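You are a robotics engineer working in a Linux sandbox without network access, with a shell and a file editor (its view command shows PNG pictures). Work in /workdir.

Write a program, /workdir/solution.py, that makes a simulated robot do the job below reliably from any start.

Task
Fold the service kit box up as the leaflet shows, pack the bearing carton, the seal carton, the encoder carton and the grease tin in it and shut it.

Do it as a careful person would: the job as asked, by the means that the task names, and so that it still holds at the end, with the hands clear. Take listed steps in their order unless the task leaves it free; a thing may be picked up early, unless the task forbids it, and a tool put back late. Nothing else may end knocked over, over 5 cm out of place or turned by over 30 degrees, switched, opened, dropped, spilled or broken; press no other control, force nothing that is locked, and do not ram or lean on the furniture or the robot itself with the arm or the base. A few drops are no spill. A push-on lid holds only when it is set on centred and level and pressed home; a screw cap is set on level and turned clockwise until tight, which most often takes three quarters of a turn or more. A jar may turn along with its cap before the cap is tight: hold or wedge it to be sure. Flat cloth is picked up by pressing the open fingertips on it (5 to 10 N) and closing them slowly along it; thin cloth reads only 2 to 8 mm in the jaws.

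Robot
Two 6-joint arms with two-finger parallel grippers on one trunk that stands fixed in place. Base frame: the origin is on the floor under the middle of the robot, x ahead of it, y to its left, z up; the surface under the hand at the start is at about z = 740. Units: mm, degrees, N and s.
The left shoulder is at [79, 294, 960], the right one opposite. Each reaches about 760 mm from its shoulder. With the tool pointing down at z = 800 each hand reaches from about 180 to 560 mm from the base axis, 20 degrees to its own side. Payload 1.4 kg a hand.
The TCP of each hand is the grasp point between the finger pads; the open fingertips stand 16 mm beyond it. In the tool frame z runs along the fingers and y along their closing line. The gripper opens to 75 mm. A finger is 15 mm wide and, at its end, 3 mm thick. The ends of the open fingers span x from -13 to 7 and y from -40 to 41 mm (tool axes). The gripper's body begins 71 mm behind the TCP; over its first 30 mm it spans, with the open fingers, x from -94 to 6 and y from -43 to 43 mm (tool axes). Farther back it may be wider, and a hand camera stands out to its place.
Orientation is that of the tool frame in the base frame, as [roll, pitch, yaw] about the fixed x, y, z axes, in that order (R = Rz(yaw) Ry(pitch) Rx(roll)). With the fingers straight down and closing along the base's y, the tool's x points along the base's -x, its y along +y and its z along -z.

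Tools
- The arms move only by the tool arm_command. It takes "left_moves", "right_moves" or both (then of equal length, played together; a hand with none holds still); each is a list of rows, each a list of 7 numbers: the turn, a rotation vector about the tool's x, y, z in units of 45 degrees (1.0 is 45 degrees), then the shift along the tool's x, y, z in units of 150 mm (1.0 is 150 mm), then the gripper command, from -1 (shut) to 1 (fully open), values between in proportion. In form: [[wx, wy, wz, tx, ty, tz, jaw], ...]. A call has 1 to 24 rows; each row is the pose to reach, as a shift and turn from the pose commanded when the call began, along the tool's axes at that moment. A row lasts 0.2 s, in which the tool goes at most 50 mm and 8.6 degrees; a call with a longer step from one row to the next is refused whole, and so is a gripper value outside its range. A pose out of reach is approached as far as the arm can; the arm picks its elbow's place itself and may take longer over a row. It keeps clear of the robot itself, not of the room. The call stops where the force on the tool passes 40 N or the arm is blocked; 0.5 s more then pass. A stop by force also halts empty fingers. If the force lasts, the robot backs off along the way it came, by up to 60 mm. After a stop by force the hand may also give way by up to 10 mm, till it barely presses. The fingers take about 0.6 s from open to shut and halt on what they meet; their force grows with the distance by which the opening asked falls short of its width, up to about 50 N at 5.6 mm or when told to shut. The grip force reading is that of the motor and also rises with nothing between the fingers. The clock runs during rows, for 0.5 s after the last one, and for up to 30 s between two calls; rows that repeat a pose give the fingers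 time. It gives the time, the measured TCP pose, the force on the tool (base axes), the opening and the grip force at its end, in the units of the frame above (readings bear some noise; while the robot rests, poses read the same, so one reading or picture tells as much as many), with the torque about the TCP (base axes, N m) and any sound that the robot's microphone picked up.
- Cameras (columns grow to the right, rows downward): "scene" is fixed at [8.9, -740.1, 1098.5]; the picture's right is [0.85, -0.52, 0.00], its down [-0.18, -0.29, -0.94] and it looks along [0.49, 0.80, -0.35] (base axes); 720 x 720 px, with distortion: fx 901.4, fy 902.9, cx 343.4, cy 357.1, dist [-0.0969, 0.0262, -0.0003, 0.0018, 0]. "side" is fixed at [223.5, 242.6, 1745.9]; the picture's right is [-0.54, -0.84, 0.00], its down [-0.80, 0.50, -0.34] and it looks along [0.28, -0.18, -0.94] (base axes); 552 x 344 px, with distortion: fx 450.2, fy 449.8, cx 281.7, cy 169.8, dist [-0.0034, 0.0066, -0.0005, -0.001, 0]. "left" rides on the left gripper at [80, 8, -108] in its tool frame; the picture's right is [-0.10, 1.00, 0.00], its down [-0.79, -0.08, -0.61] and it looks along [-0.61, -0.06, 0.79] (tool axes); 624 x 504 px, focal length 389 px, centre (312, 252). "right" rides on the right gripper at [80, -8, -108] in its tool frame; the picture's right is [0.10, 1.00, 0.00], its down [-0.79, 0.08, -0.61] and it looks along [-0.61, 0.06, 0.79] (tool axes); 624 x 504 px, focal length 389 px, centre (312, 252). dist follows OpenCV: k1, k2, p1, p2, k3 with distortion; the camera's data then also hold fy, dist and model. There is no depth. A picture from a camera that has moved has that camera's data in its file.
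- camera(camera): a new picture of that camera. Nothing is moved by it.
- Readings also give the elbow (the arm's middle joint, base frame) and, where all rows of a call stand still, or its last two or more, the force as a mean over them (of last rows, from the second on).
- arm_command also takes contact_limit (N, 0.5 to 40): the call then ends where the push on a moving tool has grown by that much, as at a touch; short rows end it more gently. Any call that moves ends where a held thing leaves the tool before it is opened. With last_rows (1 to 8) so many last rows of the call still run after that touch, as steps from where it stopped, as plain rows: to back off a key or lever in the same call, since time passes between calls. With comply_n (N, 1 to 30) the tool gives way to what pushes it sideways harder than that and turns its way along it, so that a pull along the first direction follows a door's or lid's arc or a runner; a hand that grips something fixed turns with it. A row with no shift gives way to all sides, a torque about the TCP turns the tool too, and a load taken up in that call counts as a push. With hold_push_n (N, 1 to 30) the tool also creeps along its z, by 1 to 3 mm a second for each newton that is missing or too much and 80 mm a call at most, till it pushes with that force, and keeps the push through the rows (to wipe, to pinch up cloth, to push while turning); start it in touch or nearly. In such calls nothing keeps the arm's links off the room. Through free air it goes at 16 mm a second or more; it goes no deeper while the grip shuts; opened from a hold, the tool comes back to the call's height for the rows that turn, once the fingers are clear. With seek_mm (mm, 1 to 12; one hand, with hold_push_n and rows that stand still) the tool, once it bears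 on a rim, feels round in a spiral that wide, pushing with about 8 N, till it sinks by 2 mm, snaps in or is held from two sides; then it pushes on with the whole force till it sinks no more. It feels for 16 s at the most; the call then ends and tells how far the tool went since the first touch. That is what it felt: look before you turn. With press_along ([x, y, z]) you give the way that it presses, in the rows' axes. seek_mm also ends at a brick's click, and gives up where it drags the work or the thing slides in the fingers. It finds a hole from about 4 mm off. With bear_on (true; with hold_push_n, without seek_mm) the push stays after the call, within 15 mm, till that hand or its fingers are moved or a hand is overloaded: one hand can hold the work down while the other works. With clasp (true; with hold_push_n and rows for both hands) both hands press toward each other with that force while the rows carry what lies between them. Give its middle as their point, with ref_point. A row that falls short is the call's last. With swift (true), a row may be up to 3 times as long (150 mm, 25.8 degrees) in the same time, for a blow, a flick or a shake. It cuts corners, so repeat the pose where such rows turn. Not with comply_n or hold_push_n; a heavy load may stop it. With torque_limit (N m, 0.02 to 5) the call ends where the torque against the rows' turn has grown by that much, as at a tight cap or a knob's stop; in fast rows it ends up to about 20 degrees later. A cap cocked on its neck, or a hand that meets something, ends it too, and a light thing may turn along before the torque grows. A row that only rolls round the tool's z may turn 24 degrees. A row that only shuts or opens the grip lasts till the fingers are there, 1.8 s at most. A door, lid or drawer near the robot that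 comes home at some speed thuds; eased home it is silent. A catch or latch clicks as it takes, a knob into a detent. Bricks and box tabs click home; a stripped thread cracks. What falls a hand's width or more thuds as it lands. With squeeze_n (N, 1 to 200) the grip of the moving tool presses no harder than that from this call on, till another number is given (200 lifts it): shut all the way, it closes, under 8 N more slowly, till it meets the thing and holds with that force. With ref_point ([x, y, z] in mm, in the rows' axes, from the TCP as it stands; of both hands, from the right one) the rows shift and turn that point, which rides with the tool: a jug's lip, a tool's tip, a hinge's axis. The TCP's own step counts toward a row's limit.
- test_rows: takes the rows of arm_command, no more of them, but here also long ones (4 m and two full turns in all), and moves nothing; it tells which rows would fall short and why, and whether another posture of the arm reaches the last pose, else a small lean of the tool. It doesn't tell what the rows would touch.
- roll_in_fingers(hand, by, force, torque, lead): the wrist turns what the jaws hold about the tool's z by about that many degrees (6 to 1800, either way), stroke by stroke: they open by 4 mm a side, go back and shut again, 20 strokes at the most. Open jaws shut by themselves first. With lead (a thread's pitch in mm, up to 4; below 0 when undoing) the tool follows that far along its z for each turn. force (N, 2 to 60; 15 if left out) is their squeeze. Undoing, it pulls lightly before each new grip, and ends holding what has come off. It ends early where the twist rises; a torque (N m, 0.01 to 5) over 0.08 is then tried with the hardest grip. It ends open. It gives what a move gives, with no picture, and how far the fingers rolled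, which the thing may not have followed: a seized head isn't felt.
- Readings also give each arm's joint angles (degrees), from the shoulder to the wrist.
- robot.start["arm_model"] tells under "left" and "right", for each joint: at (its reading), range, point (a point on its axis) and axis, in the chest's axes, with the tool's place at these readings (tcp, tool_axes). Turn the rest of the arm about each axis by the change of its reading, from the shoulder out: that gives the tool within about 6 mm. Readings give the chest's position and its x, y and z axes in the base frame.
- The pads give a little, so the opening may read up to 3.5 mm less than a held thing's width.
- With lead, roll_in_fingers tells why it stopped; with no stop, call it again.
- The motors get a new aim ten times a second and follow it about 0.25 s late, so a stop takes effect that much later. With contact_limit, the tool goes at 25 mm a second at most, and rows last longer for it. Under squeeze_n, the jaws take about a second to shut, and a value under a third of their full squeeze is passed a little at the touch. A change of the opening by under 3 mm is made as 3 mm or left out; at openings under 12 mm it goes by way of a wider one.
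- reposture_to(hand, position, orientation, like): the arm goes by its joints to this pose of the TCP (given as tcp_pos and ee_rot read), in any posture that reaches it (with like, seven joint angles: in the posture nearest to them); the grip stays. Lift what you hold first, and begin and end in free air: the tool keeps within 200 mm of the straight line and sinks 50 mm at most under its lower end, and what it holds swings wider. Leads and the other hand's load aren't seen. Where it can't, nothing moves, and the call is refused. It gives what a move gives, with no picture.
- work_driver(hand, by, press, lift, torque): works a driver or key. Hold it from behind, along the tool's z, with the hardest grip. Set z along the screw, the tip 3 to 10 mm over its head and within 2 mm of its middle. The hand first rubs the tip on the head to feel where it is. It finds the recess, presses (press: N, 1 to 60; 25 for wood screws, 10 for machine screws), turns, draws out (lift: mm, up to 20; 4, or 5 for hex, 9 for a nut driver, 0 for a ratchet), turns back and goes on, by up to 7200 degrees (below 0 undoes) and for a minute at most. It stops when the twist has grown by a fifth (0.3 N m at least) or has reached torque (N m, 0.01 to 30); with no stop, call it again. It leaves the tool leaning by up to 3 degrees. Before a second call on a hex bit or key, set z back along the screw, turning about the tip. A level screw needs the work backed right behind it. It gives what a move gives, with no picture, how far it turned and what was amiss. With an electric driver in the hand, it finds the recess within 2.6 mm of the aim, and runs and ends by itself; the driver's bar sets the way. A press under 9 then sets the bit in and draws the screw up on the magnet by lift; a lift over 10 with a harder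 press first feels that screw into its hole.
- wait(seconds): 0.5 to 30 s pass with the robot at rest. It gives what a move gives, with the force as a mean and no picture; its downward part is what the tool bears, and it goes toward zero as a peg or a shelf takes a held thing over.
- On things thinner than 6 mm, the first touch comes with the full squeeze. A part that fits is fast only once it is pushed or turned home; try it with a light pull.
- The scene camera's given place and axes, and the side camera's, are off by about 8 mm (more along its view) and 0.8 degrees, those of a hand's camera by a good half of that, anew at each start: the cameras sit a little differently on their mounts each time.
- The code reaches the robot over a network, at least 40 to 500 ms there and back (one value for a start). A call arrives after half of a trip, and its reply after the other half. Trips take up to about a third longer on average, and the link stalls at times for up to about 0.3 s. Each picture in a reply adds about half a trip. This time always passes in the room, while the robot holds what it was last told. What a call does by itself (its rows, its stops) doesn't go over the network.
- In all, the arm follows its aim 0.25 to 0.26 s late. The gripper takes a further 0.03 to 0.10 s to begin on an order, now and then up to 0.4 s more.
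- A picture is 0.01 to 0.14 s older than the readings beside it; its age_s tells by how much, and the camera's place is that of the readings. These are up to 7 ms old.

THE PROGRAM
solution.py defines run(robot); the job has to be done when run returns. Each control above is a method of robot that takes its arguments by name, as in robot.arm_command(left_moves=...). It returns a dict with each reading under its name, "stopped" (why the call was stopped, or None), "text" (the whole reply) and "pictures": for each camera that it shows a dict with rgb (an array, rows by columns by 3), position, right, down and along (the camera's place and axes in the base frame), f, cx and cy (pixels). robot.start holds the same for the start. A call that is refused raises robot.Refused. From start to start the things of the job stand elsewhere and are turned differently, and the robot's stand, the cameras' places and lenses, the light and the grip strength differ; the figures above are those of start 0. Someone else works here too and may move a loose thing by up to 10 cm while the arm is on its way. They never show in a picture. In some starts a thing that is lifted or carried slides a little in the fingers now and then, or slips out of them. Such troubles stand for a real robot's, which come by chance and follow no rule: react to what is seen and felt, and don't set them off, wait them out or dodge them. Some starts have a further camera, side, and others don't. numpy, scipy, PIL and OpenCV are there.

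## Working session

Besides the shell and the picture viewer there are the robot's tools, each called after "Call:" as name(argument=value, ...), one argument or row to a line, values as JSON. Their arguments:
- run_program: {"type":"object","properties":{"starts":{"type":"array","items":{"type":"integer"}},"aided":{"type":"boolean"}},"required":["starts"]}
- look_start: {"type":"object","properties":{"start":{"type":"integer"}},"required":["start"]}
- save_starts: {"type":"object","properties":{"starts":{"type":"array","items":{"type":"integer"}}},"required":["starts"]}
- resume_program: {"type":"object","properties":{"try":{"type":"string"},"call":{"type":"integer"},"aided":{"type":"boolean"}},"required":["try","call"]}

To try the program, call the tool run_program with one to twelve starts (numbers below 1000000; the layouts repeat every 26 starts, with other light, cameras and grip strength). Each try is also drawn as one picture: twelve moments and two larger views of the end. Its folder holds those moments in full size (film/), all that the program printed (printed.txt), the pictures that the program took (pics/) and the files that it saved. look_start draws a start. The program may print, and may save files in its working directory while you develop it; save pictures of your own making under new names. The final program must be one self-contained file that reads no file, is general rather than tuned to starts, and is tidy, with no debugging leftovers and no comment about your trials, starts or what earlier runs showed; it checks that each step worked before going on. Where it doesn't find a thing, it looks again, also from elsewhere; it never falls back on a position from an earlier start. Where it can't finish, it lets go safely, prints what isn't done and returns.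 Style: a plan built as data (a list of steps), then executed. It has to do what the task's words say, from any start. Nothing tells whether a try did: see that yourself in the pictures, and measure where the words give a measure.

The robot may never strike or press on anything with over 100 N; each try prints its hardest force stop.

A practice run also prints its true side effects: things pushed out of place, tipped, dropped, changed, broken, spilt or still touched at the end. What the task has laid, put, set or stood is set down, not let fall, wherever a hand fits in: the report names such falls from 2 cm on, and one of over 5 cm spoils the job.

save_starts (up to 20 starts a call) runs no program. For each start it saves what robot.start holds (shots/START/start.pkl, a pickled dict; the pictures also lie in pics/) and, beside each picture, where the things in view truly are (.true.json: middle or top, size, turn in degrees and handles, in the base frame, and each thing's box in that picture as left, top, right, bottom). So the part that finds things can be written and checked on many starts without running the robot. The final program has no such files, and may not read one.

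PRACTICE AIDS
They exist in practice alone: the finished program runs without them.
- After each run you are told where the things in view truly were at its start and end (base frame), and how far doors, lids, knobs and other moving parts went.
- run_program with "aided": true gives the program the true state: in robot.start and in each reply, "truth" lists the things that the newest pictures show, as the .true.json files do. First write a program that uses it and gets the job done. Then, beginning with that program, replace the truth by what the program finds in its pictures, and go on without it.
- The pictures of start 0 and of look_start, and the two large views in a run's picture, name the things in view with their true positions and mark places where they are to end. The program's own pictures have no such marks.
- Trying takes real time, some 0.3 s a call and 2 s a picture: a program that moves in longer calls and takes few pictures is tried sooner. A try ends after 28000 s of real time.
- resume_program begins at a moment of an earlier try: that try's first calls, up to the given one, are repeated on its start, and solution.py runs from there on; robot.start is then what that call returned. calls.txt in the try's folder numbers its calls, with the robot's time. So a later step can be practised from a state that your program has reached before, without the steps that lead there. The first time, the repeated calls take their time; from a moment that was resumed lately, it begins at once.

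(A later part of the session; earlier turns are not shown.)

```bash
cd /workdir; cat dev/p2_robot.py dev/p3_box.py
```

```text
# ------------------------------------------------------------------ motion

OPEN, TIP = 75.0, 16.0
WORK_MIDDLE = vec(400, 0, 750)


def true_pose(hand, q, error):
    """The TCP's pose, given the errors of the six readings and of the arm's mount."""
    tcp, axes = forward(hand, q + error[:6])
    tilt = turned_by(error[9:12])
    return (tcp - WORK_MIDDLE) @ tilt.T + WORK_MIDDLE + error[6:9], tilt @ axes


class Trouble(Exception):
    """A step did not go as planned."""


@dataclass
class Goal:
    """A point of the tool, where it is to be, and the force it is to exert there."""
    point: np.ndarray
    axes: np.ndarray
    jaw: float
    offset: np.ndarray = field(default_factory=lambda: vec(0, 0, TIP))
    force: np.ndarray = field(default_factory=lambda: np.zeros(3))
    moment: np.ndarray = field(default_factory=lambda: np.zeros(3))

    @property
    def tcp(self):
        return self.point - self.axes @ self.offset

    def shifted(self, by, **changes):
        return replace(self, point=self.point + by, **changes)

    def toward(self, other, share):
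        mix = lambda a, b: a + (b - a) * share
        offset = mix(self.offset, other.offset)
        axes = self.axes @ turned_by(turn_of(self.axes.T @ other.axes) * share)
        return Goal(mix(self.point, other.point), axes, mix(self.jaw, other.jaw), offset,
                    mix(self.force, other.force), mix(self.moment, other.moment))


class Arm:
    """One arm: what it was last told, what it reads, and how far the readings are off."""

    def __init__(self, name, reply):
        self.name = name
        self.error = np.zeros(12)
        self.read(reply)
        self.commanded = (self.read_tcp, self.read_axes)
        self.jaw = min(self.width, OPEN)
        self.settle()

    def read(self, reply):
        get = lambda key: np.array(reply[f"{self.name}_{key}"], float)
        self.read_tcp = get("tcp_pos")
        self.read_axes = Rotation.from_euler("xyz", get("ee_rot"), degrees=True).as_matrix()
        self.q = inverse(self.name, self.read_tcp, self.read_axes)
        self.width, self.grip = float(get("grip_width")), float(get("finger_force"))
        self.load = get("ft_force")

    def pose(self):
        return true_pose(self.name, self.q, self.error)

    def at(self, offset=(0, 0, TIP)):
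        tcp, axes = self.pose()
        return tcp + axes @ np.asarray(offset, float)

    def settle(self):
        """Take the commanded pose as the start of the next path."""
        tcp, axes = true_pose(self.name, inverse(self.name, *self.commanded), self.error)
        self.goal = Goal(tcp + TIP * axes[:, 2], axes, self.jaw)

    def joints_for(self, goal):
        back = turned_by(-self.error[9:])
        tcp, point = ((p - WORK_MIDDLE - self.error[6:9]) @ back.T + WORK_MIDDLE for p in (goal.tcp, goal.point))
        q = inverse(self.name, tcp, back @ goal.axes)
        torques = joint_torques(self.name, q, point, goal.force, goal.moment)
        return q - self.error[:6] + np.degrees(torques / JOINT_STIFFNESS)

    def exerted(self, offset=(0, 0, TIP)):
        """Force at a point of the tool that best explains how the arm trails its command."""
        torques = np.radians(inverse(self.name, *self.commanded) - self.q) * JOINT_STIFFNESS
        places, spins, tcp, axes = chain(self.name, self.q)
        levers = np.cross(spins, tcp + axes @ np.asarray(offset, float) - places) / 1000
        trust = vec(1, 1, 1, 4, 4, 4)
        return np.linalg.lstsq(levers * trust[:, None], torques * trust, rcond=None)[0]


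class Body:
    """Both arms and the cameras."""

    def __init__(self, robot):
        self.robot = robot
        self.reply = robot.start
        self.arms = {h: Arm(h, robot.start) for h in HANDS}
        self.sounds = []

    def picture(self, camera):
        return self.robot.camera(camera=camera)["pictures"][camera]

    def paced(self, stops, step, turn):
        """Rows through the stops, given as (joint angles, jaw) per hand, none of them too long."""
        rows = {h: [(inverse(h, *self.arms[h].commanded), self.arms[h].jaw)] for h in stops}
        for k in range(max(map(len, stops.values()))):
            legs = {h: (rows[h][-1], s[min(k, len(s) - 1)]) for h, s in stops.items()}
            count = 1
            for h, ((a, _), (b, _)) in legs.items():
                tcp, axes = forward(h, np.clip(np.linspace(a, b, 21), JOINT_LOW, JOINT_HIGH))
                turns = turn_of(axes[:-1].transpose(0, 2, 1) @ axes[1:])
                count = max(count, math.ceil(20 * np.linalg.norm(np.diff(tcp, axis=0), axis=1).max() / step),
                            math.ceil(20 * np.linalg.norm(turns, axis=1).max() / turn))
            for h, ((a, jaw_a), (b, jaw_b)) in legs.items():
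                rows[h] += zip(np.linspace(a, b, count + 1)[1:], np.linspace(jaw_a, jaw_b, count + 1)[1:])
        return {h: r[1:] for h, r in rows.items()}

    def play(self, stops, step=45.0, turn=8.0, **options):
        """Run the hands through their stops together. True if they got to the end."""
        rows = self.paced(stops, step, turn)
        for first in range(0, max(map(len, rows.values())), 24):
            moves, last = {}, {}
            for h, r in rows.items():
                tcp0, axes0 = self.arms[h].commanded
                moves[f"{h}_moves"] = []
                for q, jaw in r[first:first + 24]:
                    tcp, axes = forward(h, np.clip(q, JOINT_LOW, JOINT_HIGH))
                    row = [*turn_of(axes0.T @ axes) / 45, *axes0.T @ (tcp - tcp0) / 150,
                           np.clip(2 * jaw / OPEN - 1, -1, 1)]
                    moves[f"{h}_moves"].append([float(x) for x in row])
                    last[h] = (tcp, axes), jaw
            self.reply = reply = self.robot.arm_command(**moves, **options)
            self.sounds += [line for line in reply["text"].split("\n") if "sound" in line]
            short = [h for h in rows if f"{h} hand out of reach" in reply["text"]]
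            for h, arm in self.arms.items():
                arm.read(reply)
                if h in rows:
                    arm.commanded, arm.jaw = last[h]
                    if reply["stopped"] or h in short:
                        arm.commanded = (arm.read_tcp, arm.read_axes)
                        arm.settle()
            if reply["stopped"] or short:
                return False
        return True

    def follow(self, paths, step=30.0, turn=6.0, hold=0, **options):
        """Move the hands through their goals together, on straight lines."""
        stops = {h: [] for h in paths}
        for k in range(max(map(len, paths.values()))):
            legs = {h: (self.arms[h].goal, p[min(k, len(p) - 1)]) for h, p in paths.items()}
            count = 1
            for h, (a, b) in legs.items():
                (p0, r0), (p1, r1) = (forward(h, self.arms[h].joints_for(g)) for g in (a, b))
                count = max(count, math.ceil(np.linalg.norm(p1 - p0) / step),
                            math.ceil(np.linalg.norm(turn_of(r0.T @ r1)) / turn))
            for h, (a, b) in legs.items():
                goals = [a.toward(b, (i + 1) / count) for i in range(count)]
                stops[h] += [(self.arms[h].joints_for(g), g.jaw) for g in goals]
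                self.arms[h].goal = b
        return self.play({h: s + s[-1:] * hold for h, s in stops.items()}, 48.0, 8.4, **options)

    def move(self, hand, *goals, **options):
        return self.follow({hand: goals}, **options)

    def swing(self, targets):
        """Move the hands to goals through free air, joint by joint."""
        for h, goal in targets.items():
            self.arms[h].goal = goal
        return self.play({h: [(self.arms[h].joints_for(g), g.jaw)] for h, g in targets.items()})


# ---------------------------------------------------------- the box's shape
# Box frame: origin in the middle of the floor, u across, v toward the lid.

TABLE, CARD = 740.0, 3.0
HALF_U, HALF_V, WALL = 91.5, 81.6, 53.0
EAR_V, ROLL_V, LID_V, FLAP_V, WING_U = 78.2, 141.5, 134.6, 287.4, 87.0


@dataclass
class Panel:
    parent: str
    pivot: np.ndarray
    axis: np.ndarray
    outline: np.ndarray


def make_panels():
    def panel(parent, pivot, axis, outline):
        points = np.array([(*p, 0) for p in outline], float)
        if np.cross(points, np.roll(points, -1, 0))[:, 2].sum() < 0:
            points = points[::-1]
        return Panel(parent, vec(*pivot, 0), np.asarray(axis, float), points)

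    def both_halves(half):
        return half + [(-u, v) for u, v in reversed(half)]

    panels = {
        "floor": panel("", (0, 0), EX, both_halves([(HALF_U, -HALF_V), (HALF_U, HALF_V)])),
        "front": panel("floor", (0, -HALF_V), -EX, both_halves([(HALF_U, -HALF_V), (HALF_U, -LID_V)])),
        "top": panel("front", (0, -LID_V), -EX, both_halves([(89, -LID_V), (89, -ROLL_V)])),
        "inner": panel("top", (0, -ROLL_V), -EX, both_halves(
            [(89, -ROLL_V), (86.5, -192.2), (68, -192.2), (66, -195), (36, -195), (34, -192.2)])),
        "back": panel("floor", (0, HALF_V), EX, both_halves([(HALF_U, HALF_V), (HALF_U, LID_V)])),
        "lid": panel("back", (0, LID_V), EX, both_halves([(WING_U, LID_V), (WING_U, FLAP_V)])),
        "flap": panel("lid", (0, FLAP_V), EX, both_halves([(82, FLAP_V), (70, 331.8)])),
    }
    ear = [(94, EAR_V), (142.6, EAR_V), (142.6, 118.7), (132.6, 139), (94, 139)]
    wing = [(WING_U, 140.5), (102.5, 148), (119, 167.2), (130.8, 192), (130.8, 264.5), (WING_U, 282)]
    for s, mark in ((1, "+"), (-1, "-")):
        side = [(HALF_U, -EAR_V), (HALF_U + WALL, -EAR_V), (HALF_U + WALL, EAR_V), (HALF_U, EAR_V)]
        panels["side" + mark] = panel("floor", (s * HALF_U, 0), -s * EY, [(s * u, v) for u, v in side])
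        panels["wing" + mark] = panel("lid", (s * WING_U, 0), -s * EY, [(s * u, v) for u, v in wing])
        for t, end in ((-1, "front"), (1, "back")):
            panels[f"{end} ear{mark}"] = panel("side" + mark, (0, t * EAR_V), t * EX, [(s * u, t * v) for u, v in ear])
    return panels


PANELS = make_panels()


@dataclass
class Box:
    """Where the box lies and how far each crease is folded."""
    centre: np.ndarray
    yaw: float
    angles: dict = field(default_factory=lambda: dict.fromkeys(PANELS, 0.0))

    @property
    def axes(self):
        return rot(EZ, self.yaw)

    def at(self, u, v, height=0.0):
        """A place given from the floor's upper face."""
        return vec(*self.centre, TABLE + CARD) + self.axes @ vec(u, v, height)

    def folded(self, angles):
        return replace(self, angles={**self.angles, **angles})

    def frames(self):
        out = {"": (self.axes, vec(*self.centre, TABLE + CARD / 2))}
        for name, p in PANELS.items():
            (r, t), own = out[p.parent], rot(p.axis, self.angles[name])
            out[name] = r @ own, t + r @ (p.pivot - own @ p.pivot)
        return out

    def on(self, name, u, v, height=0.0):
        """Where a point of the flat blank has gone with its panel."""
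        r, t = self.frames()[name]
        return r @ vec(u, v, height) + t

    def slabs(self):
        """Both faces of each panel, as corner lists."""
        frames = self.frames()
        return {n: np.array([(p.outline + k * CARD / 2 * EZ) @ frames[n][0].T + frames[n][1] for k in (1, -1)])
                for n, p in PANELS.items()}
```

```bash
cd /workdir; cat dev/p4_see.py dev/p5_belief.py
```

```text
# ------------------------------------------------------------------ vision

@dataclass
class Camera:
    position: np.ndarray
    axes: np.ndarray  # columns: right, down, along
    focal: np.ndarray
    centre: np.ndarray
    distortion: np.ndarray

    @classmethod
    def of(cls, picture):
        u, _, v = np.linalg.svd(np.column_stack([picture[k] for k in ("right", "down", "along")]))
        return cls(np.array(picture["position"], float), u @ v, vec(picture["f"], picture.get("fy", picture["f"])),
                   vec(picture["cx"], picture["cy"]), np.array(picture.get("dist", np.zeros(5)), float))

    def moved(self, change):
        """Shifted and turned along its own axes."""
        return replace(self, position=self.position + self.axes @ change[:3], axes=self.axes @ turned_by(change[3:]))

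    def depth(self, points):
        return (points - self.position) @ self.axes[:, 2]

    def project(self, points):
        p = (points - self.position) @ self.axes
        return p[..., :2] / np.maximum(p[..., 2:], 10.0) * self.focal + self.centre

    def on_level(self, pixels, z):
        rays = np.concatenate([(pixels - self.centre) / self.focal, np.ones_like(pixels[..., :1])], -1) @ self.axes.T
        return self.position + rays * ((z - self.position[2]) / np.minimum(rays[..., 2:], -1e-3))


CARD_TINT, TABLE_TINT, GREY_TINT = vec(0.43, 0.12), vec(-0.35, 0.04), vec(0.04, 0.02)


def tints(rgb):
    """Red against blue, and green against both: neither depends on the brightness."""
    r, g, b = np.log(rgb + 8).transpose(2, 0, 1)
    return np.dstack([r - b, 2 * g - r - b])


def colour_cast(tint):
    """The camera's cast, and the share of the picture that bears it out."""
    tint = tint[::3, ::3].reshape(-1, 2)
    casts = np.arange(-0.33, 0.33, 0.01)[:, None]
    card, table, grey = (np.abs(tint[:, 0] - t[0] - casts) < 0.04 for t in (CARD_TINT, TABLE_TINT, GREY_TINT))
    k = (card.mean(1) ** 0.25 + table.mean(1) ** 0.25 + 0.5 * grey.mean(1) ** 0.25).argmax()
    offsets = np.vstack([tint[card[k]] - CARD_TINT, tint[table[k]] - TABLE_TINT, np.zeros(2)])
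    return np.median(offsets, 0), min(card[k].mean(), table[k].mean())


class View:
    """A picture freed of distortion. Its warmth is 1 on card, -1 on the table and 0 on grey."""

    def __init__(self, name, picture, casts):
        self.name, self.camera = name, Camera.of(picture)
        rgb, c = np.ascontiguousarray(picture["rgb"]), self.camera
        if c.distortion.any():
            rgb = cv2.undistort(rgb, np.array([[c.focal[0], 0, c.centre[0]], [0, c.focal[1], c.centre[1]], [0, 0, 1]]), c.distortion)
        self.rgb = cv2.GaussianBlur(rgb.astype(np.float32), (0, 0), 0.7)
        tint = tints(self.rgb)
        casts[name] = max(casts.get(name, (0, -1)), colour_cast(tint), key=lambda cast: cast[1])
        self.tint = (tint - casts[name][0]).astype(np.float32)
        self.light = np.log(self.rgb.mean(2) + 8)
        self.warmth = (self.tint[..., 0] - GREY_TINT[0]) / (CARD_TINT[0] - GREY_TINT[0])
        self.warmth = self.warmth.astype(np.float32)
        self.size = vec(rgb.shape[1], rgb.shape[0])

    def sample(self, image, pixels):
        flat = pixels.reshape(1, -1, 2).astype(np.float32)
        out = np.concatenate([cv2.remap(image, flat[:, k:k + 30000], None, cv2.INTER_LINEAR)[0]
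                              for k in range(0, flat.shape[1], 30000)])
        return out.reshape(pixels.shape[:-1] + image.shape[2:])

    def shows(self, pixels, margin=3):
        return ((pixels > margin) & (pixels < self.size - 1 - margin)).all(-1)


def edge_samples(spacing=5.0):
    """Points along the panels' edges: panel index, place, direction."""
    rows = []
    for k, p in enumerate(PANELS.values()):
        for a, b in zip(p.outline, np.roll(p.outline, -1, 0)):
            count = int(np.linalg.norm(b - a) / spacing)
            rows += [(k, a + (b - a) * (i + 0.5) / count, unit(b - a)) for i in range(count)]
    return [np.array(column) for column in zip(*rows)]


EDGE_PANEL, EDGE_PLACE, EDGE_ALONG = edge_samples()


def placed(box, panels, places):
    frames = box.frames()
    r, t = (np.array([frames[n][k] for n in PANELS]) for k in (0, 1))
    return apply(r[panels], places) + t[panels]


def silhouette(box, camera, size, scale=1.0):
    mask = np.zeros((int(size[1] * scale), int(size[0] * scale)), np.uint8)
    for slab in box.slabs().values():
        if camera.depth(slab).max() > 20:
            for face in camera.project(slab):
                corners = np.clip(((face + 0.5) * scale - 0.5) * 8, -1e5, 1e5)
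                cv2.fillPoly(mask, [corners.round().astype(np.int32)], 1, shift=3)
    return mask


def match_outline(view, camera, box, reach):
    """Pair points of the model's outline with the nearest step from card to table colour."""
    out = np.cross(EDGE_ALONG, EZ)
    faces = [EDGE_PLACE + k * CARD / 2 * EZ for k in (1, -1)]
    upper, lower, ahead, beyond = (placed(box, EDGE_PANEL, p) for p in (*faces, faces[0] + EDGE_ALONG, faces[0] + out))
    pixel = camera.project(upper)
    along = camera.project(ahead) - pixel
    normal = along[:, ::-1] * (1, -1) / np.maximum(np.linalg.norm(along, axis=1, keepdims=True), 1e-6)
    normal *= np.sign(((camera.project(beyond) - pixel) * normal).sum(1))[:, None]
    low = ((camera.project(lower) - pixel) * normal).sum(1) > 0
    places = np.where(low[:, None], faces[1], faces[0])
    pixel = np.where(low[:, None], camera.project(lower), pixel)
    mask = silhouette(box, camera, view.size).astype(np.float32)
    keep = view.shows(pixel) & (camera.depth(upper) > 40)
    for distance in (2.5, 5):
        keep &= view.sample(mask, pixel + distance * normal) < 0.3
    steps = np.arange(-reach - 3, reach + 3.1, 0.5)
    lines = pixel[:, None] + steps[:, None] * normal[:, None]
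    warmth = view.sample(view.warmth, lines)
    inside, outside = warmth[:, :-12], warmth[:, 12:]
    drop = (warmth[:, 4:-8] - warmth[:, 8:-4]) * (inside > 0.4) * (outside < -0.5) * view.shows(lines[:, 6:-6])
    best = (drop * (1 - 0.5 * np.abs(steps[6:-6]) / reach)).argmax(1)
    rows = np.arange(len(best))
    keep &= drop[rows, best] > 0.45
    near = np.clip(best[:, None] + np.arange(-3, 4), 0, drop.shape[1] - 1)
    weight = np.maximum(drop[rows[:, None], near], 1e-6) ** 2
    found = pixel + normal * ((steps[6:-6][near] * weight).sum(1) / weight.sum(1))[:, None]
    return EDGE_PANEL[keep], places[keep], found[keep], normal[keep]


def fingertips(view, expected):
    """The tips of the open fingers, where they stand out against card or table."""
    found = []
    for x, y in expected.astype(int):
        window = np.s_[y - 36:y + 70, x - 40:x + 40]
        finger = (np.abs(view.warmth[window]) < 0.55).astype(np.uint8)
        finger = cv2.morphologyEx(finger, cv2.MORPH_OPEN, np.ones((5, 5)))
        labels = cv2.connectedComponents(finger)[1]
        finger = labels == np.bincount(labels[-1], weights=finger[-1]).argmax()
        widths = finger.sum(1)
        top = (widths > 0).argmax()
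        if 3 < top < 68 and 10 <= widths[top + 8] <= 21 and 22 <= widths[top + 24] <= 38:
            found.append(vec(x - 40 + np.nonzero(finger[top:top + 4])[1].mean(), y - 36 + top))
    return np.array(found) if len(found) == 2 else None


# ------------------------------------------------------------------ belief
# One Kalman filter holds the errors of the arms and cameras, the box's place and its folds.

BLOCK = {"left": np.s_[0:18], "right": np.s_[18:36], "scene": np.s_[36:42], "side": np.s_[42:48],
         "blur": np.s_[48:54], "place": np.s_[54:57], "folds": np.s_[57:57 + len(PANELS)]}
FOLD = {name: 57 + k for k, name in enumerate(PANELS)}
ARM_DOUBT = vec(1, 1.5, 1.5, 2.5, 2.5, 2, 6, 6, 5, 0.7, 0.9, 0.4, 3.5, 3.5, 4.5, 0.4, 0.4, 0.4)
CAMERA_DOUBT = vec(6, 6, 9, 0.6, 0.6, 0.6)
PICTURE_DOUBT = vec(0.3, 0.3, 0.3, 0.1, 0.1, 0.1)
FINGER_APEX = np.array([[4.1, -39.5, TIP], [4.1, 39.5, TIP]])


def carried_by():
    """For each pair of panels, whether the first turns with the second's crease."""
    names = list(PANELS)
    table = np.zeros((len(names), len(names)))
    for k, name in enumerate(names):
        while name != "floor":
            table[k, names.index(name)] = 1
            name = PANELS[name].parent
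    return table


CARRIED_BY = carried_by()


class Belief:
    def __init__(self, body):
        self.body, self.casts, self.mounts, self.seen_at = body, {}, {}, {}
        self.x = np.zeros(BLOCK["folds"].stop)
        self.cov = np.diag(np.r_[ARM_DOUBT, ARM_DOUBT, CAMERA_DOUBT, CAMERA_DOUBT, PICTURE_DOUBT,
                                 30, 30, 10, np.full(len(PANELS), 0.2)] ** 2)
        for h, arm in body.arms.items():
            c = Camera.of(body.robot.start["pictures"][h])
            self.mounts[h] = arm.read_axes.T @ (c.position - arm.read_tcp), arm.read_axes.T @ c.axes
            self.seen_at[h] = arm.q

    @property
    def box(self):
        return self.box_of(self.x)

    @staticmethod
    def box_of(x):
        return Box(x[54:56].copy(), x[56], dict(zip(PANELS, x[BLOCK["folds"]])))

    def assume(self, index, value, doubt):
        self.x[index] = value
        self.cov[index, :] = self.cov[:, index] = 0
        index = np.arange(len(self.x))[index]
        self.cov[index, index] = np.square(doubt)

    def loosen(self, index, doubt):
        index = np.arange(len(self.x))[index]
        self.cov[index, index] += np.square(doubt)

    def view(self, name, picture=None):
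        view = View(name, picture or self.body.picture(name), self.casts)
        if name in HANDS:
            place, axes = self.mounts[name]
            tool = view.camera.axes @ axes.T
            view.q = inverse(name, view.camera.position - tool @ place, tool)
            view.width = self.body.arms[name].width
        return view

    def camera(self, view, x=None):
        x = self.x if x is None else x
        error, camera = x[BLOCK[view.name]], view.camera
        if view.name in HANDS:
            (tcp, tool), (place, axes) = true_pose(view.name, view.q, error), self.mounts[view.name]
            camera = replace(camera, position=tcp + tool @ place, axes=tool @ axes)
        return camera.moved(error[-6:])

    def drift(self, view):
        """What the error model leaves out grows with the way that the joints have gone."""
        if view.name in HANDS:
            way = np.sqrt(np.abs(view.q - self.seen_at[view.name]) / 30)
            self.loosen(BLOCK[view.name], np.r_[way * (0.05, 0.08, 0.08, 0.15, 0.15, 0.1), np.zeros(12)])
            self.seen_at[view.name] = view.q

    def learn_mount(self, view):
        """Place a hand's camera by where it sees the open fingertips."""
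        place, axes = self.mounts[view.name]
        camera = replace(view.camera, position=place, axes=axes)
        found = fingertips(view, camera.project(FINGER_APEX)) if view.width > OPEN - 1 else None
        if found is None:
            return False
        mount = np.arange(len(self.x))[BLOCK[view.name]][-6:]
        tips = lambda change: camera.moved(change).project(FINGER_APEX).ravel()
        slope = np.zeros((4, len(self.x)))
        slope[:, mount] = np.transpose([tips(self.x[mount] + e) - tips(self.x[mount]) for e in np.eye(6)])
        gain = self.cov @ slope.T @ np.linalg.inv(slope @ self.cov @ slope.T + 1.5 ** 2 * np.eye(4))
        self.x = self.x + gain @ (found.ravel() - tips(self.x[mount]))
        self.cov = self.cov - gain @ slope @ self.cov
        return True

    def slopes(self, view, x, panels, places, normals):
        """Pixels of points on the box, and how they move along their normals with the state."""
        box, steady = self.box_of(x), self.camera(view, x)
        camera, points = steady.moved(x[BLOCK["blur"]]), placed(box, panels, places)
        pixels = camera.project(points)
        local = np.column_stack([normals * camera.focal, -(normals * (pixels - camera.centre)).sum(1)])
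        pull = local @ camera.axes.T / np.maximum(camera.depth(points), 10)[:, None]
        about = lambda centre: np.radians(np.cross(points - centre, pull))
        by_camera = -np.hstack([pull, about(camera.position)])
        slope = np.zeros((len(points), len(x)))
        for k in range(len(x))[BLOCK[view.name]]:
            other = self.camera(view, x + 0.01 * (np.arange(len(x)) == k))
            slope[:, k] = by_camera @ np.r_[other.position - steady.position, turn_of(other.axes @ steady.axes.T)] / 0.01
        slope[:, BLOCK["blur"]] = np.hstack([by_camera[:, :3] @ camera.axes, by_camera[:, 3:] @ camera.axes])
        slope[:, BLOCK["place"]] = np.column_stack([pull[:, :2], about(box.at(0, 0))[:, 2]])
        for k, (name, (r, t)) in enumerate(list(box.frames().items())[1:]):
            slope[:, FOLD[name]] = about(r @ PANELS[name].pivot + t) @ r @ PANELS[name].axis * CARRIED_BY[panels, k]
        return pixels, slope

    def fit(self, view, reaches=(24, 16, 10, 6, 4, 3)):
        """Draw the model onto the picture's edges. Returns the share of them that agree."""
        self.drift(view)
        self.assume(BLOCK["blur"], 0, PICTURE_DOUBT)
        prior, x = np.linalg.inv(self.cov), self.x.copy()
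        for reach in reaches:
            camera = self.camera(view, x).moved(x[BLOCK["blur"]])
            panels, places, found, normals = match_outline(view, camera, self.box_of(x), reach)
            if len(found) < 12:
                return 0.0
            for _ in range(2):
                pixels, slope = self.slopes(view, x, panels, places, normals)
                miss, scale = ((pixels - found) * normals).sum(1), max(0.7, reach / 4)
                weight = 1 / (scale ** 2 + miss ** 2) / 4
                information = prior + slope.T @ (slope * weight[:, None])
                x = x - np.linalg.solve(information, slope.T @ (weight * miss) + prior @ (x - self.x))
        self.x, self.cov = x, np.linalg.inv(information)
        for h, arm in self.body.arms.items():
            arm.error = x[BLOCK[h]][:12].copy()
        return float((np.abs(miss) < 1.5).mean())
```

```bash
cd /workdir; cat dev/dbg.py dev/x2.py dev/util.py dev/vis.py dev/sheet.py dev/coll.py
```

```text
# ---- development aids
import pickle, os, glob
class Spy:
    """Wraps the robot: counts calls, keeps the truth, logs."""
    def __init__(s, robot):
        s.r=robot; s.start=robot.start; s.Refused=robot.Refused; s.n=0; s.T={}; s.log=[]; s.take(robot.start); s.f=open('trace.txt','w')
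    def take(s, r):
        for t in r.get('truth') or []: s.T[t['name'].replace('service kit box','').strip()]=t
    def __getattr__(s, name):
        def call(**kw):
            r=getattr(s.r,name)(**kw); s.n+=1; s.take(r)
            s.log.append((s.n,name,{k:v for k,v in r.items() if k!='pictures'},{c:{k:v for k,v in p.items() if k!='rgb'} for c,p in (r.get('pictures') or {}).items()}))
            for x in r['text'].split('\n'):
                if 'reach' in x or 'sound' in x or x.startswith('stopped'): s.say('   !',x[:150])
            return r
        return call
    def say(s,*a):
        print(s.n,*a,file=s.f); s.f.flush()
    def ang(s,*names): return '/'.join('%.0f'%s.T[x]['now'] if x in s.T else '?' for x in names)
    def box(s):
        t=s.T['']; return vec(t['centre'][0],t['centre'][1],743),t['yaw']
    def angles(s):
        t=s.T['']; return ' '.join(f"{''.join(w[0] for w in k.split())}={v['now']:.0f}" for k,v in s.T.items() if 'now' in v and abs(v['now'])>1.5)+f" box {t['centre']} {t['yaw']} {t['tilt']}"
    def dump(s): pickle.dump(s.log,open('log.pkl','wb'))
def checkpoint(spy,b,extra=None):
    pickle.dump(({h:a.__dict__ for h,a in b.arms.items()} and {h:{k:(v.__dict__ if isinstance(v,Goal) else v) for k,v in a.__dict__.items()} for h,a in b.arms.items()},spy.T,extra),open(f'ck_{spy.n}.pkl','wb')); spy.say('CHECKPOINT',spy.n)
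def restore(spy,b,run,n):
    A,T,extra=pickle.load(open(glob.glob(f'/workdir/runs/{run}_*')[0]+f'/ck_{n}.pkl','rb')); spy.T=T; spy.n=n
    for h,d in A.items():
        b.arms[h].__dict__.update(d); b.arms[h].goal=Goal(**d['goal'])
    return extra


TRUE={'side-':'left side','side+':'right side','front ear-':'left front ear','front ear+':'right front ear','back ear-':'left back ear','back ear+':'right back ear','front':'front wall','top':'wall top','inner':'inner wall','back':'back wall','lid':'lid','wing-':'left lid wing','wing+':'right lid wing','flap':'lid flap'}
def calibrate(b):
    x,cov=pickle.load(open('/workdir/tmp/belief_17.pkl','rb'))
    for h,a in b.arms.items(): a.error=x[BLOCK[h]][:12].copy(); a.settle()
def tbox(spy):
    t=spy.T['']; y=t['yaw']
    return Box(vec(*t['centre'][:2])+(-.3,.2),y,{n:spy.T.get(TRUE.get(n),{'now':0})['now'] for n in PANELS})
def snap(spy,b,*cams):
    for c in cams:
        p=b.picture(c); pickle.dump((c,p,dict(spy.T),{h:(a.q,a.width) for h,a in b.arms.items()}),open(f'snap_{spy.n}.pkl','wb'))
    spy.say('snap',spy.angles())
class Crease:
    """A crease whose parent lies flat; `cam` tells the camera's side."""
    def __init__(s,box,name,along,cam,lean):
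        r,t=box.frames()[PANELS[name].parent]; ax=r@PANELS[name].axis; s.n=np.cross(ax,EZ); s.n[2]=0; s.n=unit(s.n)
        s.n*=np.sign(s.n@(r@(PANELS[name].outline.mean(0)-PANELS[name].pivot)))
        s.P=r@(PANELS[name].pivot+np.abs(PANELS[name].axis)*along)+t; s.P[2]=743; s.cam=cam; s.lean=lean; s.facing=heading(s.n)+90*cam
    def axes(s,phi): return tool_axes(s.facing,s.lean,s.cam*phi)
    def inner(s,w): return vec(6 if s.lean>5 else -5 if s.lean<-5 else 0,-s.cam*w/2,TIP)
    def goal(s,t,phi,jaw,w,N=0,H=0): return Goal(t,s.axes(phi),jaw,s.inner(w),-N*EZ-H*s.n)
def defl(a): return '%.0fmm %.0f°'%(np.linalg.norm(a.commanded[0]-a.read_tcp),np.linalg.norm(turn_of(a.commanded[1].T@a.read_axes)))
def state(spy,b,h,g,tag,names):
    a=b.arms[h]; d=a.at(g.inner(a.width))-g.P; R=a.pose()[1]
    spy.say('%s o%.0f z%.0f ph%.0f w%.1f S%.0f F%s A%s'%(tag,d@g.n,d[2],math.degrees(math.atan2(R[:,2]@g.n,-R[2,2])),a.width,a.grip,a.load.round().astype(int).tolist(),spy.ang(*[TRUE[n] for n in names])),defl(a),spy.T['']['centre'],spy.T['']['yaw'])
def aim(b,h,goal,rounds=2):
    """Go to a goal, then take out what the joints' friction leaves."""
    a=b.arms[h]; g=goal; b.move(h,g,step=15)
    for _ in range(rounds):
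        miss=goal.point-a.at(goal.offset); tw=turn_of(goal.axes@a.pose()[1].T)
        if np.linalg.norm(miss)<1.2: break
        g=g.shifted(miss*.8,axes=turned_by(tw*.6)@g.axes); b.move(h,g)
    return g.point-goal.point
def stroke(spy,b,h,g,names,th,L=53,top=45,N=22,S=17,first=False,limit=137,creep=10):
    a=b.arms[h]; E=L*cosd(th)+1.5*sind(th); h0=L*sind(th)
    d=min(75-E-6,L*.8); t=g.P-d*g.n; hi=(h0+25)*EZ; p0=0
    if first: b.swing({h:g.goal(t+hi+50*EZ,p0,75,75)})
    b.move(h,g.goal(t+hi,p0,75,75)); k=aim(b,h,g.goal(t+max(8,h0+5)*EZ,p0,75,75)); state(spy,b,h,g,'hover',names); k[2]=0
    p0=-1.2 if th<8 else 1
    b.move(h,g.goal(t+k,p0,75,75),g.goal(t+k,p0,75,75,8),step=6,hold=1); t=a.at(g.inner(75)); t[2]=743; d=(g.P-t)@g.n; state(spy,b,h,g,'down',names)
    wend=max(0,d*sind(180-limit)/sind(180-limit+top)-2)
    b.move(h,g.goal(t+k,p0,wend,E+d,10),hold=4,squeeze_n=4); w=a.width; state(spy,b,h,g,'touch',names)
    b.move(h,g.goal(t,p0,wend,w,N,2),step=10,hold=1,squeeze_n=11)
    b.move(h,a.goal,hold=1,squeeze_n=S); state(spy,b,h,g,'S',names)
    for ph in np.linspace(0,top,4)[1:]:
        s=(h0+d*sind(ph))/L; w=max(wend,L*np.sqrt(max(0,1-s*s))+d*cosd(ph))
        ok=b.move(h,g.goal(t,ph,wend,w,N*(1-ph/200),2),turn=3.5,hold=1); state(spy,b,h,g,'  roll',names)
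        if not ok: break
    if ok: b.move(h,a.goal,hold=creep); state(spy,b,h,g,'  hold',names)
    w=a.width; t=a.at(g.inner(w))
    b.move(h,*[g.goal(t,x,min(75,w+y),min(75,w+y),5) for x,y in zip(np.linspace(ph,1,9)[1:],np.linspace(10,90,8))],g.goal(t+8*EZ+8*g.n,0,75,75))
    b.move(h,g.goal(t+80*EZ+8*g.n,0,75,75)); snap(spy,b,h,'scene')
def fold(spy,b,h,name,along,cam,lean,goal=70,names=None,n=4,**k):
    names=names or [name]
    for i in range(n):
        box=tbox(spy); th=sum(box.angles[x] for x in names)
        if th>=goal: return
        stroke(spy,b,h,Crease(box,name,along,cam,lean),names,th,first=i==0,creep=35 if th>38 else 8,**k)
def park(b,h): b.swing({h:Goal(vec(330,400 if h=='left' else -400,930),tool_axes(180),75)})
def lift(spy,b,h,g,names,L,top=35,N=19,S=30,extra=3,turn=6,hold=4):
    a=b.arms[h]; d=min(75-L-6,22); t=g.P-d*g.n
    b.swing({h:g.goal(t+70*EZ,0,75,75)}); k=aim(b,h,g.goal(t+7*EZ,0,75,75)); k[2]=0
    b.move(h,g.goal(t+k,-.5,75,75),g.goal(t+k,-.5,75,75,10),step=8,hold=1); t=a.at(g.inner(75)); t[2]=743; d=(g.P-t)@g.n; state(spy,b,h,g,'down',names)
    b.move(h,g.goal(t,-1,75,75,N),step=12,hold=1,squeeze_n=6)
    b.move(h,g.goal(t,-1,L+d-8,L+d,N),hold=2,squeeze_n=6); w0=a.width; state(spy,b,h,g,'touch',names)
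    d=min(d,w0-L+1); t=a.at(g.inner(w0)); t[2]=743; G=[]
    for ph in np.linspace(0,top,round(top/turn)+1):
        w=w0-(L+d)+np.sqrt(L*L-(d*sind(ph))**2)+d*cosd(ph); G.append(g.goal(t,ph-1,w-3.5-extra*ph/top,w-2,N))
    ok=b.move(h,*G,turn=8.5,step=48,squeeze_n=S,hold=hold); state(spy,b,h,g,'  roll',names)
    w=a.width; t=a.at(g.inner(w))
    b.move(h,*[g.goal(t,x,min(75,w+y),min(75,w+y),5) for x,y in zip(np.linspace(top,1,6)[1:],np.linspace(8,40,5))],g.goal(t+8*EZ+4*g.n,0,75,75),g.goal(t+70*EZ+4*g.n,0,75,75)); snap(spy,b,h)
def lift(spy,b,h,g,names,L,top=35,N=19,S=19,p0=-4,turn=6,hold=2,extra=6,split=False):
    a=b.arms[h]; d=min(75-L-6,22); t=g.P-d*g.n
    b.swing({h:g.goal(t+70*EZ,0,75,75)}); k=aim(b,h,g.goal(t+7*EZ,-1,75,75)); k[2]=0
    b.move(h,g.goal(t+k,-1,75,75),g.goal(t+k,-1,75,75,10),step=8,hold=1); t=a.at(g.inner(75)); t[2]=743; d=(g.P-t)@g.n
    b.move(h,g.goal(t,p0,75,75,N),step=12,hold=1,squeeze_n=6); state(spy,b,h,g,'down',names)
    b.move(h,g.goal(t,p0,L+d-14,L+d,N),hold=2,squeeze_n=6); w0=a.width; state(spy,b,h,g,'touch',names)
    b.move(h,a.goal,hold=1,squeeze_n=S); w0=a.width; state(spy,b,h,g,'S',names); wend=L+d-14
    d=min(d,w0-L+1); t=a.at(g.inner(w0)); t[2]=743; G=[]
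    for ph in np.linspace(0,top,round(top/turn)+1)[1:]:
        w=w0-(L+d)+np.sqrt(L*L-(d*sind(ph))**2)+d*cosd(ph); G.append(g.goal(t,ph+p0*(1-ph/top),wend-extra*ph/top,w-2*ph/top,N))
    for part in ([G[:2],G[2:4],G[4:]] if split else [G]):
        ok=b.move(h,*part,turn=8.5,step=48,hold=hold); state(spy,b,h,g,'  roll',names)
    w=a.width; t=a.at(g.inner(w))
    b.move(h,*[g.goal(t,x,min(75,w+y),min(75,w+y),5) for x,y in zip(np.linspace(top,1,6)[1:],np.linspace(8,40,5))],g.goal(t+8*EZ+4*g.n,0,75,75),g.goal(t+70*EZ+4*g.n,0,75,75)); snap(spy,b,h)
def mom(th,length): return 0.015*length/163*min(th,0.38*th+10.5)*1000
def st2(spy,b,h,g,tag,names,off=(0,0,TIP)):
    a=b.arms[h]; d=a.at(off)-g.P; R=a.pose()[1]; o=b.arms['left' if h=='right' else 'right']
    spy.say('%s o%.0f z%.0f ph%.0f F%s A%s'%(tag,d@g.n,d[2]+1.5,math.degrees(math.atan2(R[:,2]@g.n,-R[2,2])),a.load.round().astype(int).tolist(),spy.ang(*[TRUE[n] for n in names])),defl(a),'| pin',o.load.round().astype(int).tolist(),defl(o),(o.at()-o.goal.point).round(),spy.T['']['centre'],spy.T['']['yaw'])
def pin(b,h,p,ax,N=20,jaw=75):
    g=Goal(p,ax,jaw); b.swing({h:g.shifted(70*EZ)}); b.move(h,g.shifted(6*EZ)); b.move(h,g,replace(g,force=-N*EZ),step=15)
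    g=replace(g,point=b.arms[h].at(),force=-N*EZ); g.point[2]=p[2]-1; return g
def unpin(b,h,g): b.move(h,replace(g,force=np.zeros(3)),g.shifted(70*EZ,force=np.zeros(3)))
def push1(spy,b,h,o,pg,g,names,L,length,Nn=14,top=38,roll=12):
    a=b.arms[h]; off=vec(0,-g.cam*3,TIP); P=g.P-1.5*EZ
    rh=lambda t:g.n*cosd(t)+EZ*sind(t); th=lambda t:-g.n*sind(t)+EZ*cosd(t)
    G=lambda p,ph=0,F=np.zeros(3):Goal(p,g.axes(ph),0,off,F)
    e=P+L*g.n-1.5*EZ
    b.swing({h:G(e+8*g.n+70*EZ)}); b.move(h,G(e+8*g.n+6*EZ)); b.move(h,G(e+8*g.n,0,-4*EZ),step=8); st2(spy,b,h,g,'down',names,off)
    opp=lambda F:replace(pg,force=pg.force-.6*F*(1,1,0))
    F=-Nn*g.n-3*EZ; b.follow({h:[G(e,0,-4*EZ-3*g.n),G(e,0,F)],o:[pg,opp(F)]},step=12); st2(spy,b,h,g,'push',names,off)
    k=(a.at(off)-e)*(1,1,0); path=[];pp=[]
    for t in np.linspace(0,top,7)[1:]:
        F=mom(t,length)/L*th(t)-Nn*rh(t); path.append(G(P+L*rh(t)-1.5*th(t)+k,min(t,roll),F)); pp.append(opp(F))
    b.follow({h:path,o:pp},hold=1); st2(spy,b,h,g,'up',names,off)
    b.follow({h:[G(path[-1].point+22*g.n)],o:[pg]},step=45); snap(spy,b,h)
def push2(spy,b,h,o,pg,g,names,L,length,t0,end=138,hold=25,ph0=-8,ph1=0):
    a=b.arms[h]; off=vec(0,-g.cam*3,TIP); P=g.P-1.5*EZ
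    rh=lambda t:g.n*cosd(t)+EZ*sind(t); th=lambda t:-g.n*sind(t)+EZ*cosd(t)
    G=lambda p,ph=0,F=np.zeros(3):Goal(p,g.axes(ph),0,off,F)
    opp=lambda F:replace(pg,force=pg.force-.6*F*(1,1,0))
    e=P+L*rh(t0)-1.5*th(t0); low=min(e[2]-741,12)
    b.move(h,G(e+9*g.n-low*EZ,ph0)); st2(spy,b,h,g,'under',names,off)
    for ts in (np.linspace(t0,60,7),np.linspace(60,100,6)[1:],np.linspace(100,end,6)[1:]):
        path=[];pp=[]
        for t in ts:
            ph=np.interp(t,(60,100),(ph0,ph1)); M=mom(t,length) if t>t0 else 0
            if t<90: p=P+L*rh(t)-1.5*th(t)-low*EZ; F=M/L/sind(t+15*(1-t/90)+10)*(-g.n*cosd(15*(1-t/90)+10)+EZ*sind(15*(1-t/90)+10))
            else: p=P+(L-low)*rh(t)-1.5*th(t); F=M/(L-low)*th(t)
            path.append(G(p,ph,F)); pp.append(opp(F))
        b.follow({h:path,o:pp},step=20); st2(spy,b,h,g,'sweep',names,off)
    b.move(h,a.goal,hold=hold); st2(spy,b,h,g,'hold',names,off)
    b.follow({h:[G(P+(L-low)*rh(t)-1.5*th(t),ph1) for t in (115,90,70)]+[G(P+L*rh(60)+40*EZ,ph1)],o:[pg]}); snap(spy,b,h,'scene')
import json,pickle,numpy as np,cv2
def load(i): return pickle.load(open(f'/workdir/shots/{i}/start.pkl','rb'))
def truth(i):
    T={}
    for c in ['scene','left','right','side']:
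        try:
            for t in json.load(open(f'/workdir/shots/{i}/pics/000_{c}.true.json'))['things']: T[t['name']]=t
        except FileNotFoundError: pass
    return T
def box_truth(i):
    T=truth(i); b=T['service kit box']; c=np.array(b['centre'],float); y=np.radians(b['yaw'])
    if 'service kit box lid flap' in T and 'service kit box inner wall' in T:
        d=np.array(T['service kit box lid flap']['centre'])-np.array(T['service kit box inner wall']['centre']); y=np.arctan2(d[1],d[0])-np.pi/2
    return c,y
def proj(p,P):
    P=np.asarray(P,float); d=P-np.array(p['position'])
    z=d@np.array(p['along']); x=d@np.array(p['right'])/z; y=d@np.array(p['down'])/z
    if 'dist' in p:
        k1,k2,p1,p2,k3=p['dist']; r2=x*x+y*y; s=1+k1*r2+k2*r2**2+k3*r2**3
        x,y=x*s+2*p1*x*y+p2*(r2+2*x*x), y*s+p1*(r2+2*y*y)+2*p2*x*y
    return np.stack([p['f']*x+p['cx'],p.get('fy',p['f'])*y+p['cy']],-1)
def loadpic(path):
    p=json.load(open(path.replace('.png','.json'))); p['rgb']=cv2.imread(path)[:,:,::-1].copy()
    for k in ('position','right','down','along'): p[k]=np.array(p[k])
    return p
def save(name,rgb): cv2.imwrite('/workdir/tmp/'+name+'.png',np.ascontiguousarray(rgb[:,:,::-1]) if rgb.ndim==3 else rgb)
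import sys; sys.path.insert(0,'/workdir/dev')
for f in ('p1_math','p1b_shape','p2_robot','p3_box','p4_see','p5_belief'): exec(open(f'/workdir/dev/{f}.py').read())
from util import *
np.set_printoptions(precision=1,suppress=True,linewidth=170)
def pnp(view,box,cam=None,sched=(45,30,20,12,8,5,3,3)):
    c0=cam or view.camera; x=np.zeros(6); sig=vec(15,15,15,5,5,5)
    for reach in sched:
        k,pl,found,nrm=match_outline(view,c0.moved(x),box,reach)
        if len(k)<15: return None
        P=placed(box,k,pl); f=lambda x:((c0.moved(x).project(P)-found)*nrm).sum(1)
        for _ in range(3):
            r=f(x); J=np.array([(f(x+e*1e-3)-r)/1e-3 for e in np.eye(6)]).T
            s=max(0.7,reach/4); w=1/(1+(r/s)**2)/s**2/3
            H=J.T@(J*w[:,None])+np.diag(1/sig**2); x=x-np.linalg.solve(H,J.T@(w*r)+x/sig**2)
    return c0.moved(x),x,np.sqrt(np.diag(np.linalg.inv(H))),len(k),np.median(np.abs(f(x)))
def overlay(view,cam,box):
    im=view.rgb.astype(np.uint8).copy()
    for s in box.slabs().values():
        if cam.depth(s).min()>20: cv2.polylines(im,[(cam.project(s[0])*8).astype(np.int32)],True,(255,0,255),1,cv2.LINE_AA,3)
    return im
import sys,glob,cv2,numpy as np,re
run=sorted(glob.glob(f'/workdir/runs/{sys.argv[1]}*'))[-1]; pat=sys.argv[2] if len(sys.argv)>2 else ''
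lo=int(sys.argv[3]) if len(sys.argv)>3 else 1; hi=int(sys.argv[4]) if len(sys.argv)>4 else 99999
W=int(sys.argv[5]) if len(sys.argv)>5 else 600; C=int(sys.argv[6]) if len(sys.argv)>6 else 3
fs=[f for f in glob.glob(run+'/pics/*.png') if re.search(pat,f.split('/')[-1]) and lo<=int(f.split('/')[-1].split('_')[0])<=hi]
fs.sort(key=lambda f:int(f.split('/')[-1].split('_')[0]))
ims=[]
for f in fs:
    im=cv2.imread(f); s=W/im.shape[1]; im=cv2.resize(im,None,fx=s,fy=s,interpolation=cv2.INTER_AREA); im=im[:,:W]
    cv2.putText(im,f.split('/')[-1][:-4],(5,18),0,0.6,(0,255,255),2); ims.append(im)
rows=[]
for i in range(0,len(ims),C):
    r=ims[i:i+C]; H=max(x.shape[0] for x in r); o=np.zeros((H,W*C,3),np.uint8)
    for k,x in enumerate(r): o[:x.shape[0],k*W:k*W+x.shape[1]]=x
    rows.append(o)
cv2.imwrite('/workdir/tmp/s.png',np.vstack(rows)); print(run,len(ims))
exec(open('/workdir/dev/vis.py').read())
import pickle,re,collections
T=pickle.load(open('/workdir/runs/029_start17/tests.pkl','rb')); names='up elb fore knu link J5 J6 cam b1 b2 b3 f f f f'.split()
A=collections.defaultdict(list); Bd=[]; why=collections.Counter(); oks=[]
for h,Q,qo,t in T:
    o='left' if h=='right' else 'right'; m=re.search(r'\(row (\d+): ([^;]*); short by ([\d.]+)',t); k=int(m[1])-1 if m else 24; why[m[2][:30] if m else 'ok']+=1
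    G=segment_gaps(limbs(h,Q),limbs(o,qo))-LIMB_RADII[:,None]-LIMB_RADII
    if m and 'other arm' in m[2] and k>3:
        i,j=np.unravel_index(G[k].argmin(),G[k].shape); A[tuple(sorted((names[i],names[j])))].append((G[k-1].min(),G[k].min()))
    if m and 'body' in m[2] and k>3: Bd.append((h,Q[k-1],Q[k]))
    if k>0: oks.append((h,Q[:k],G[:k].min()))
print(why)
for k,v in sorted(A.items(),key=lambda x:-len(x[1])): v=np.array(v); print(k,len(v),'first short gap',np.percentile(v[:,1],[10,50,100]),'last ok',np.percentile(v[:,0],[0,50]))
def plate(h,q):
    L=limbs(h,q)[...,3:,:,:]; P=L[...,:1,:]+(L[...,1:,:]-L[...,:1,:])*np.linspace(0,1,6)[:,None]
    return P,LIMB_RADII[3:]
for xe,z0,z1 in ((130,880,920),(150,880,920),(170,880,920),(150,860,915),(170,850,915)):
    def gap(h,q):
        P,r=plate(h,q); d=np.hypot(np.maximum(P[...,0]-xe,0),np.maximum(np.abs(P[...,2]-(z0+z1)/2)-(z1-z0)/2,0)).min(-1)-r; return d
    v=np.array([(gap(h,a).min(),gap(h,b).min()) for h,a,b in Bd]); print(xe,z0,z1,len(v),np.percentile(v[:,1],[10,50,90,100]),np.percentile(v[:,0],[0,10,50]),min(gap(h,Q).min() for h,Q,_ in oks).round())
```

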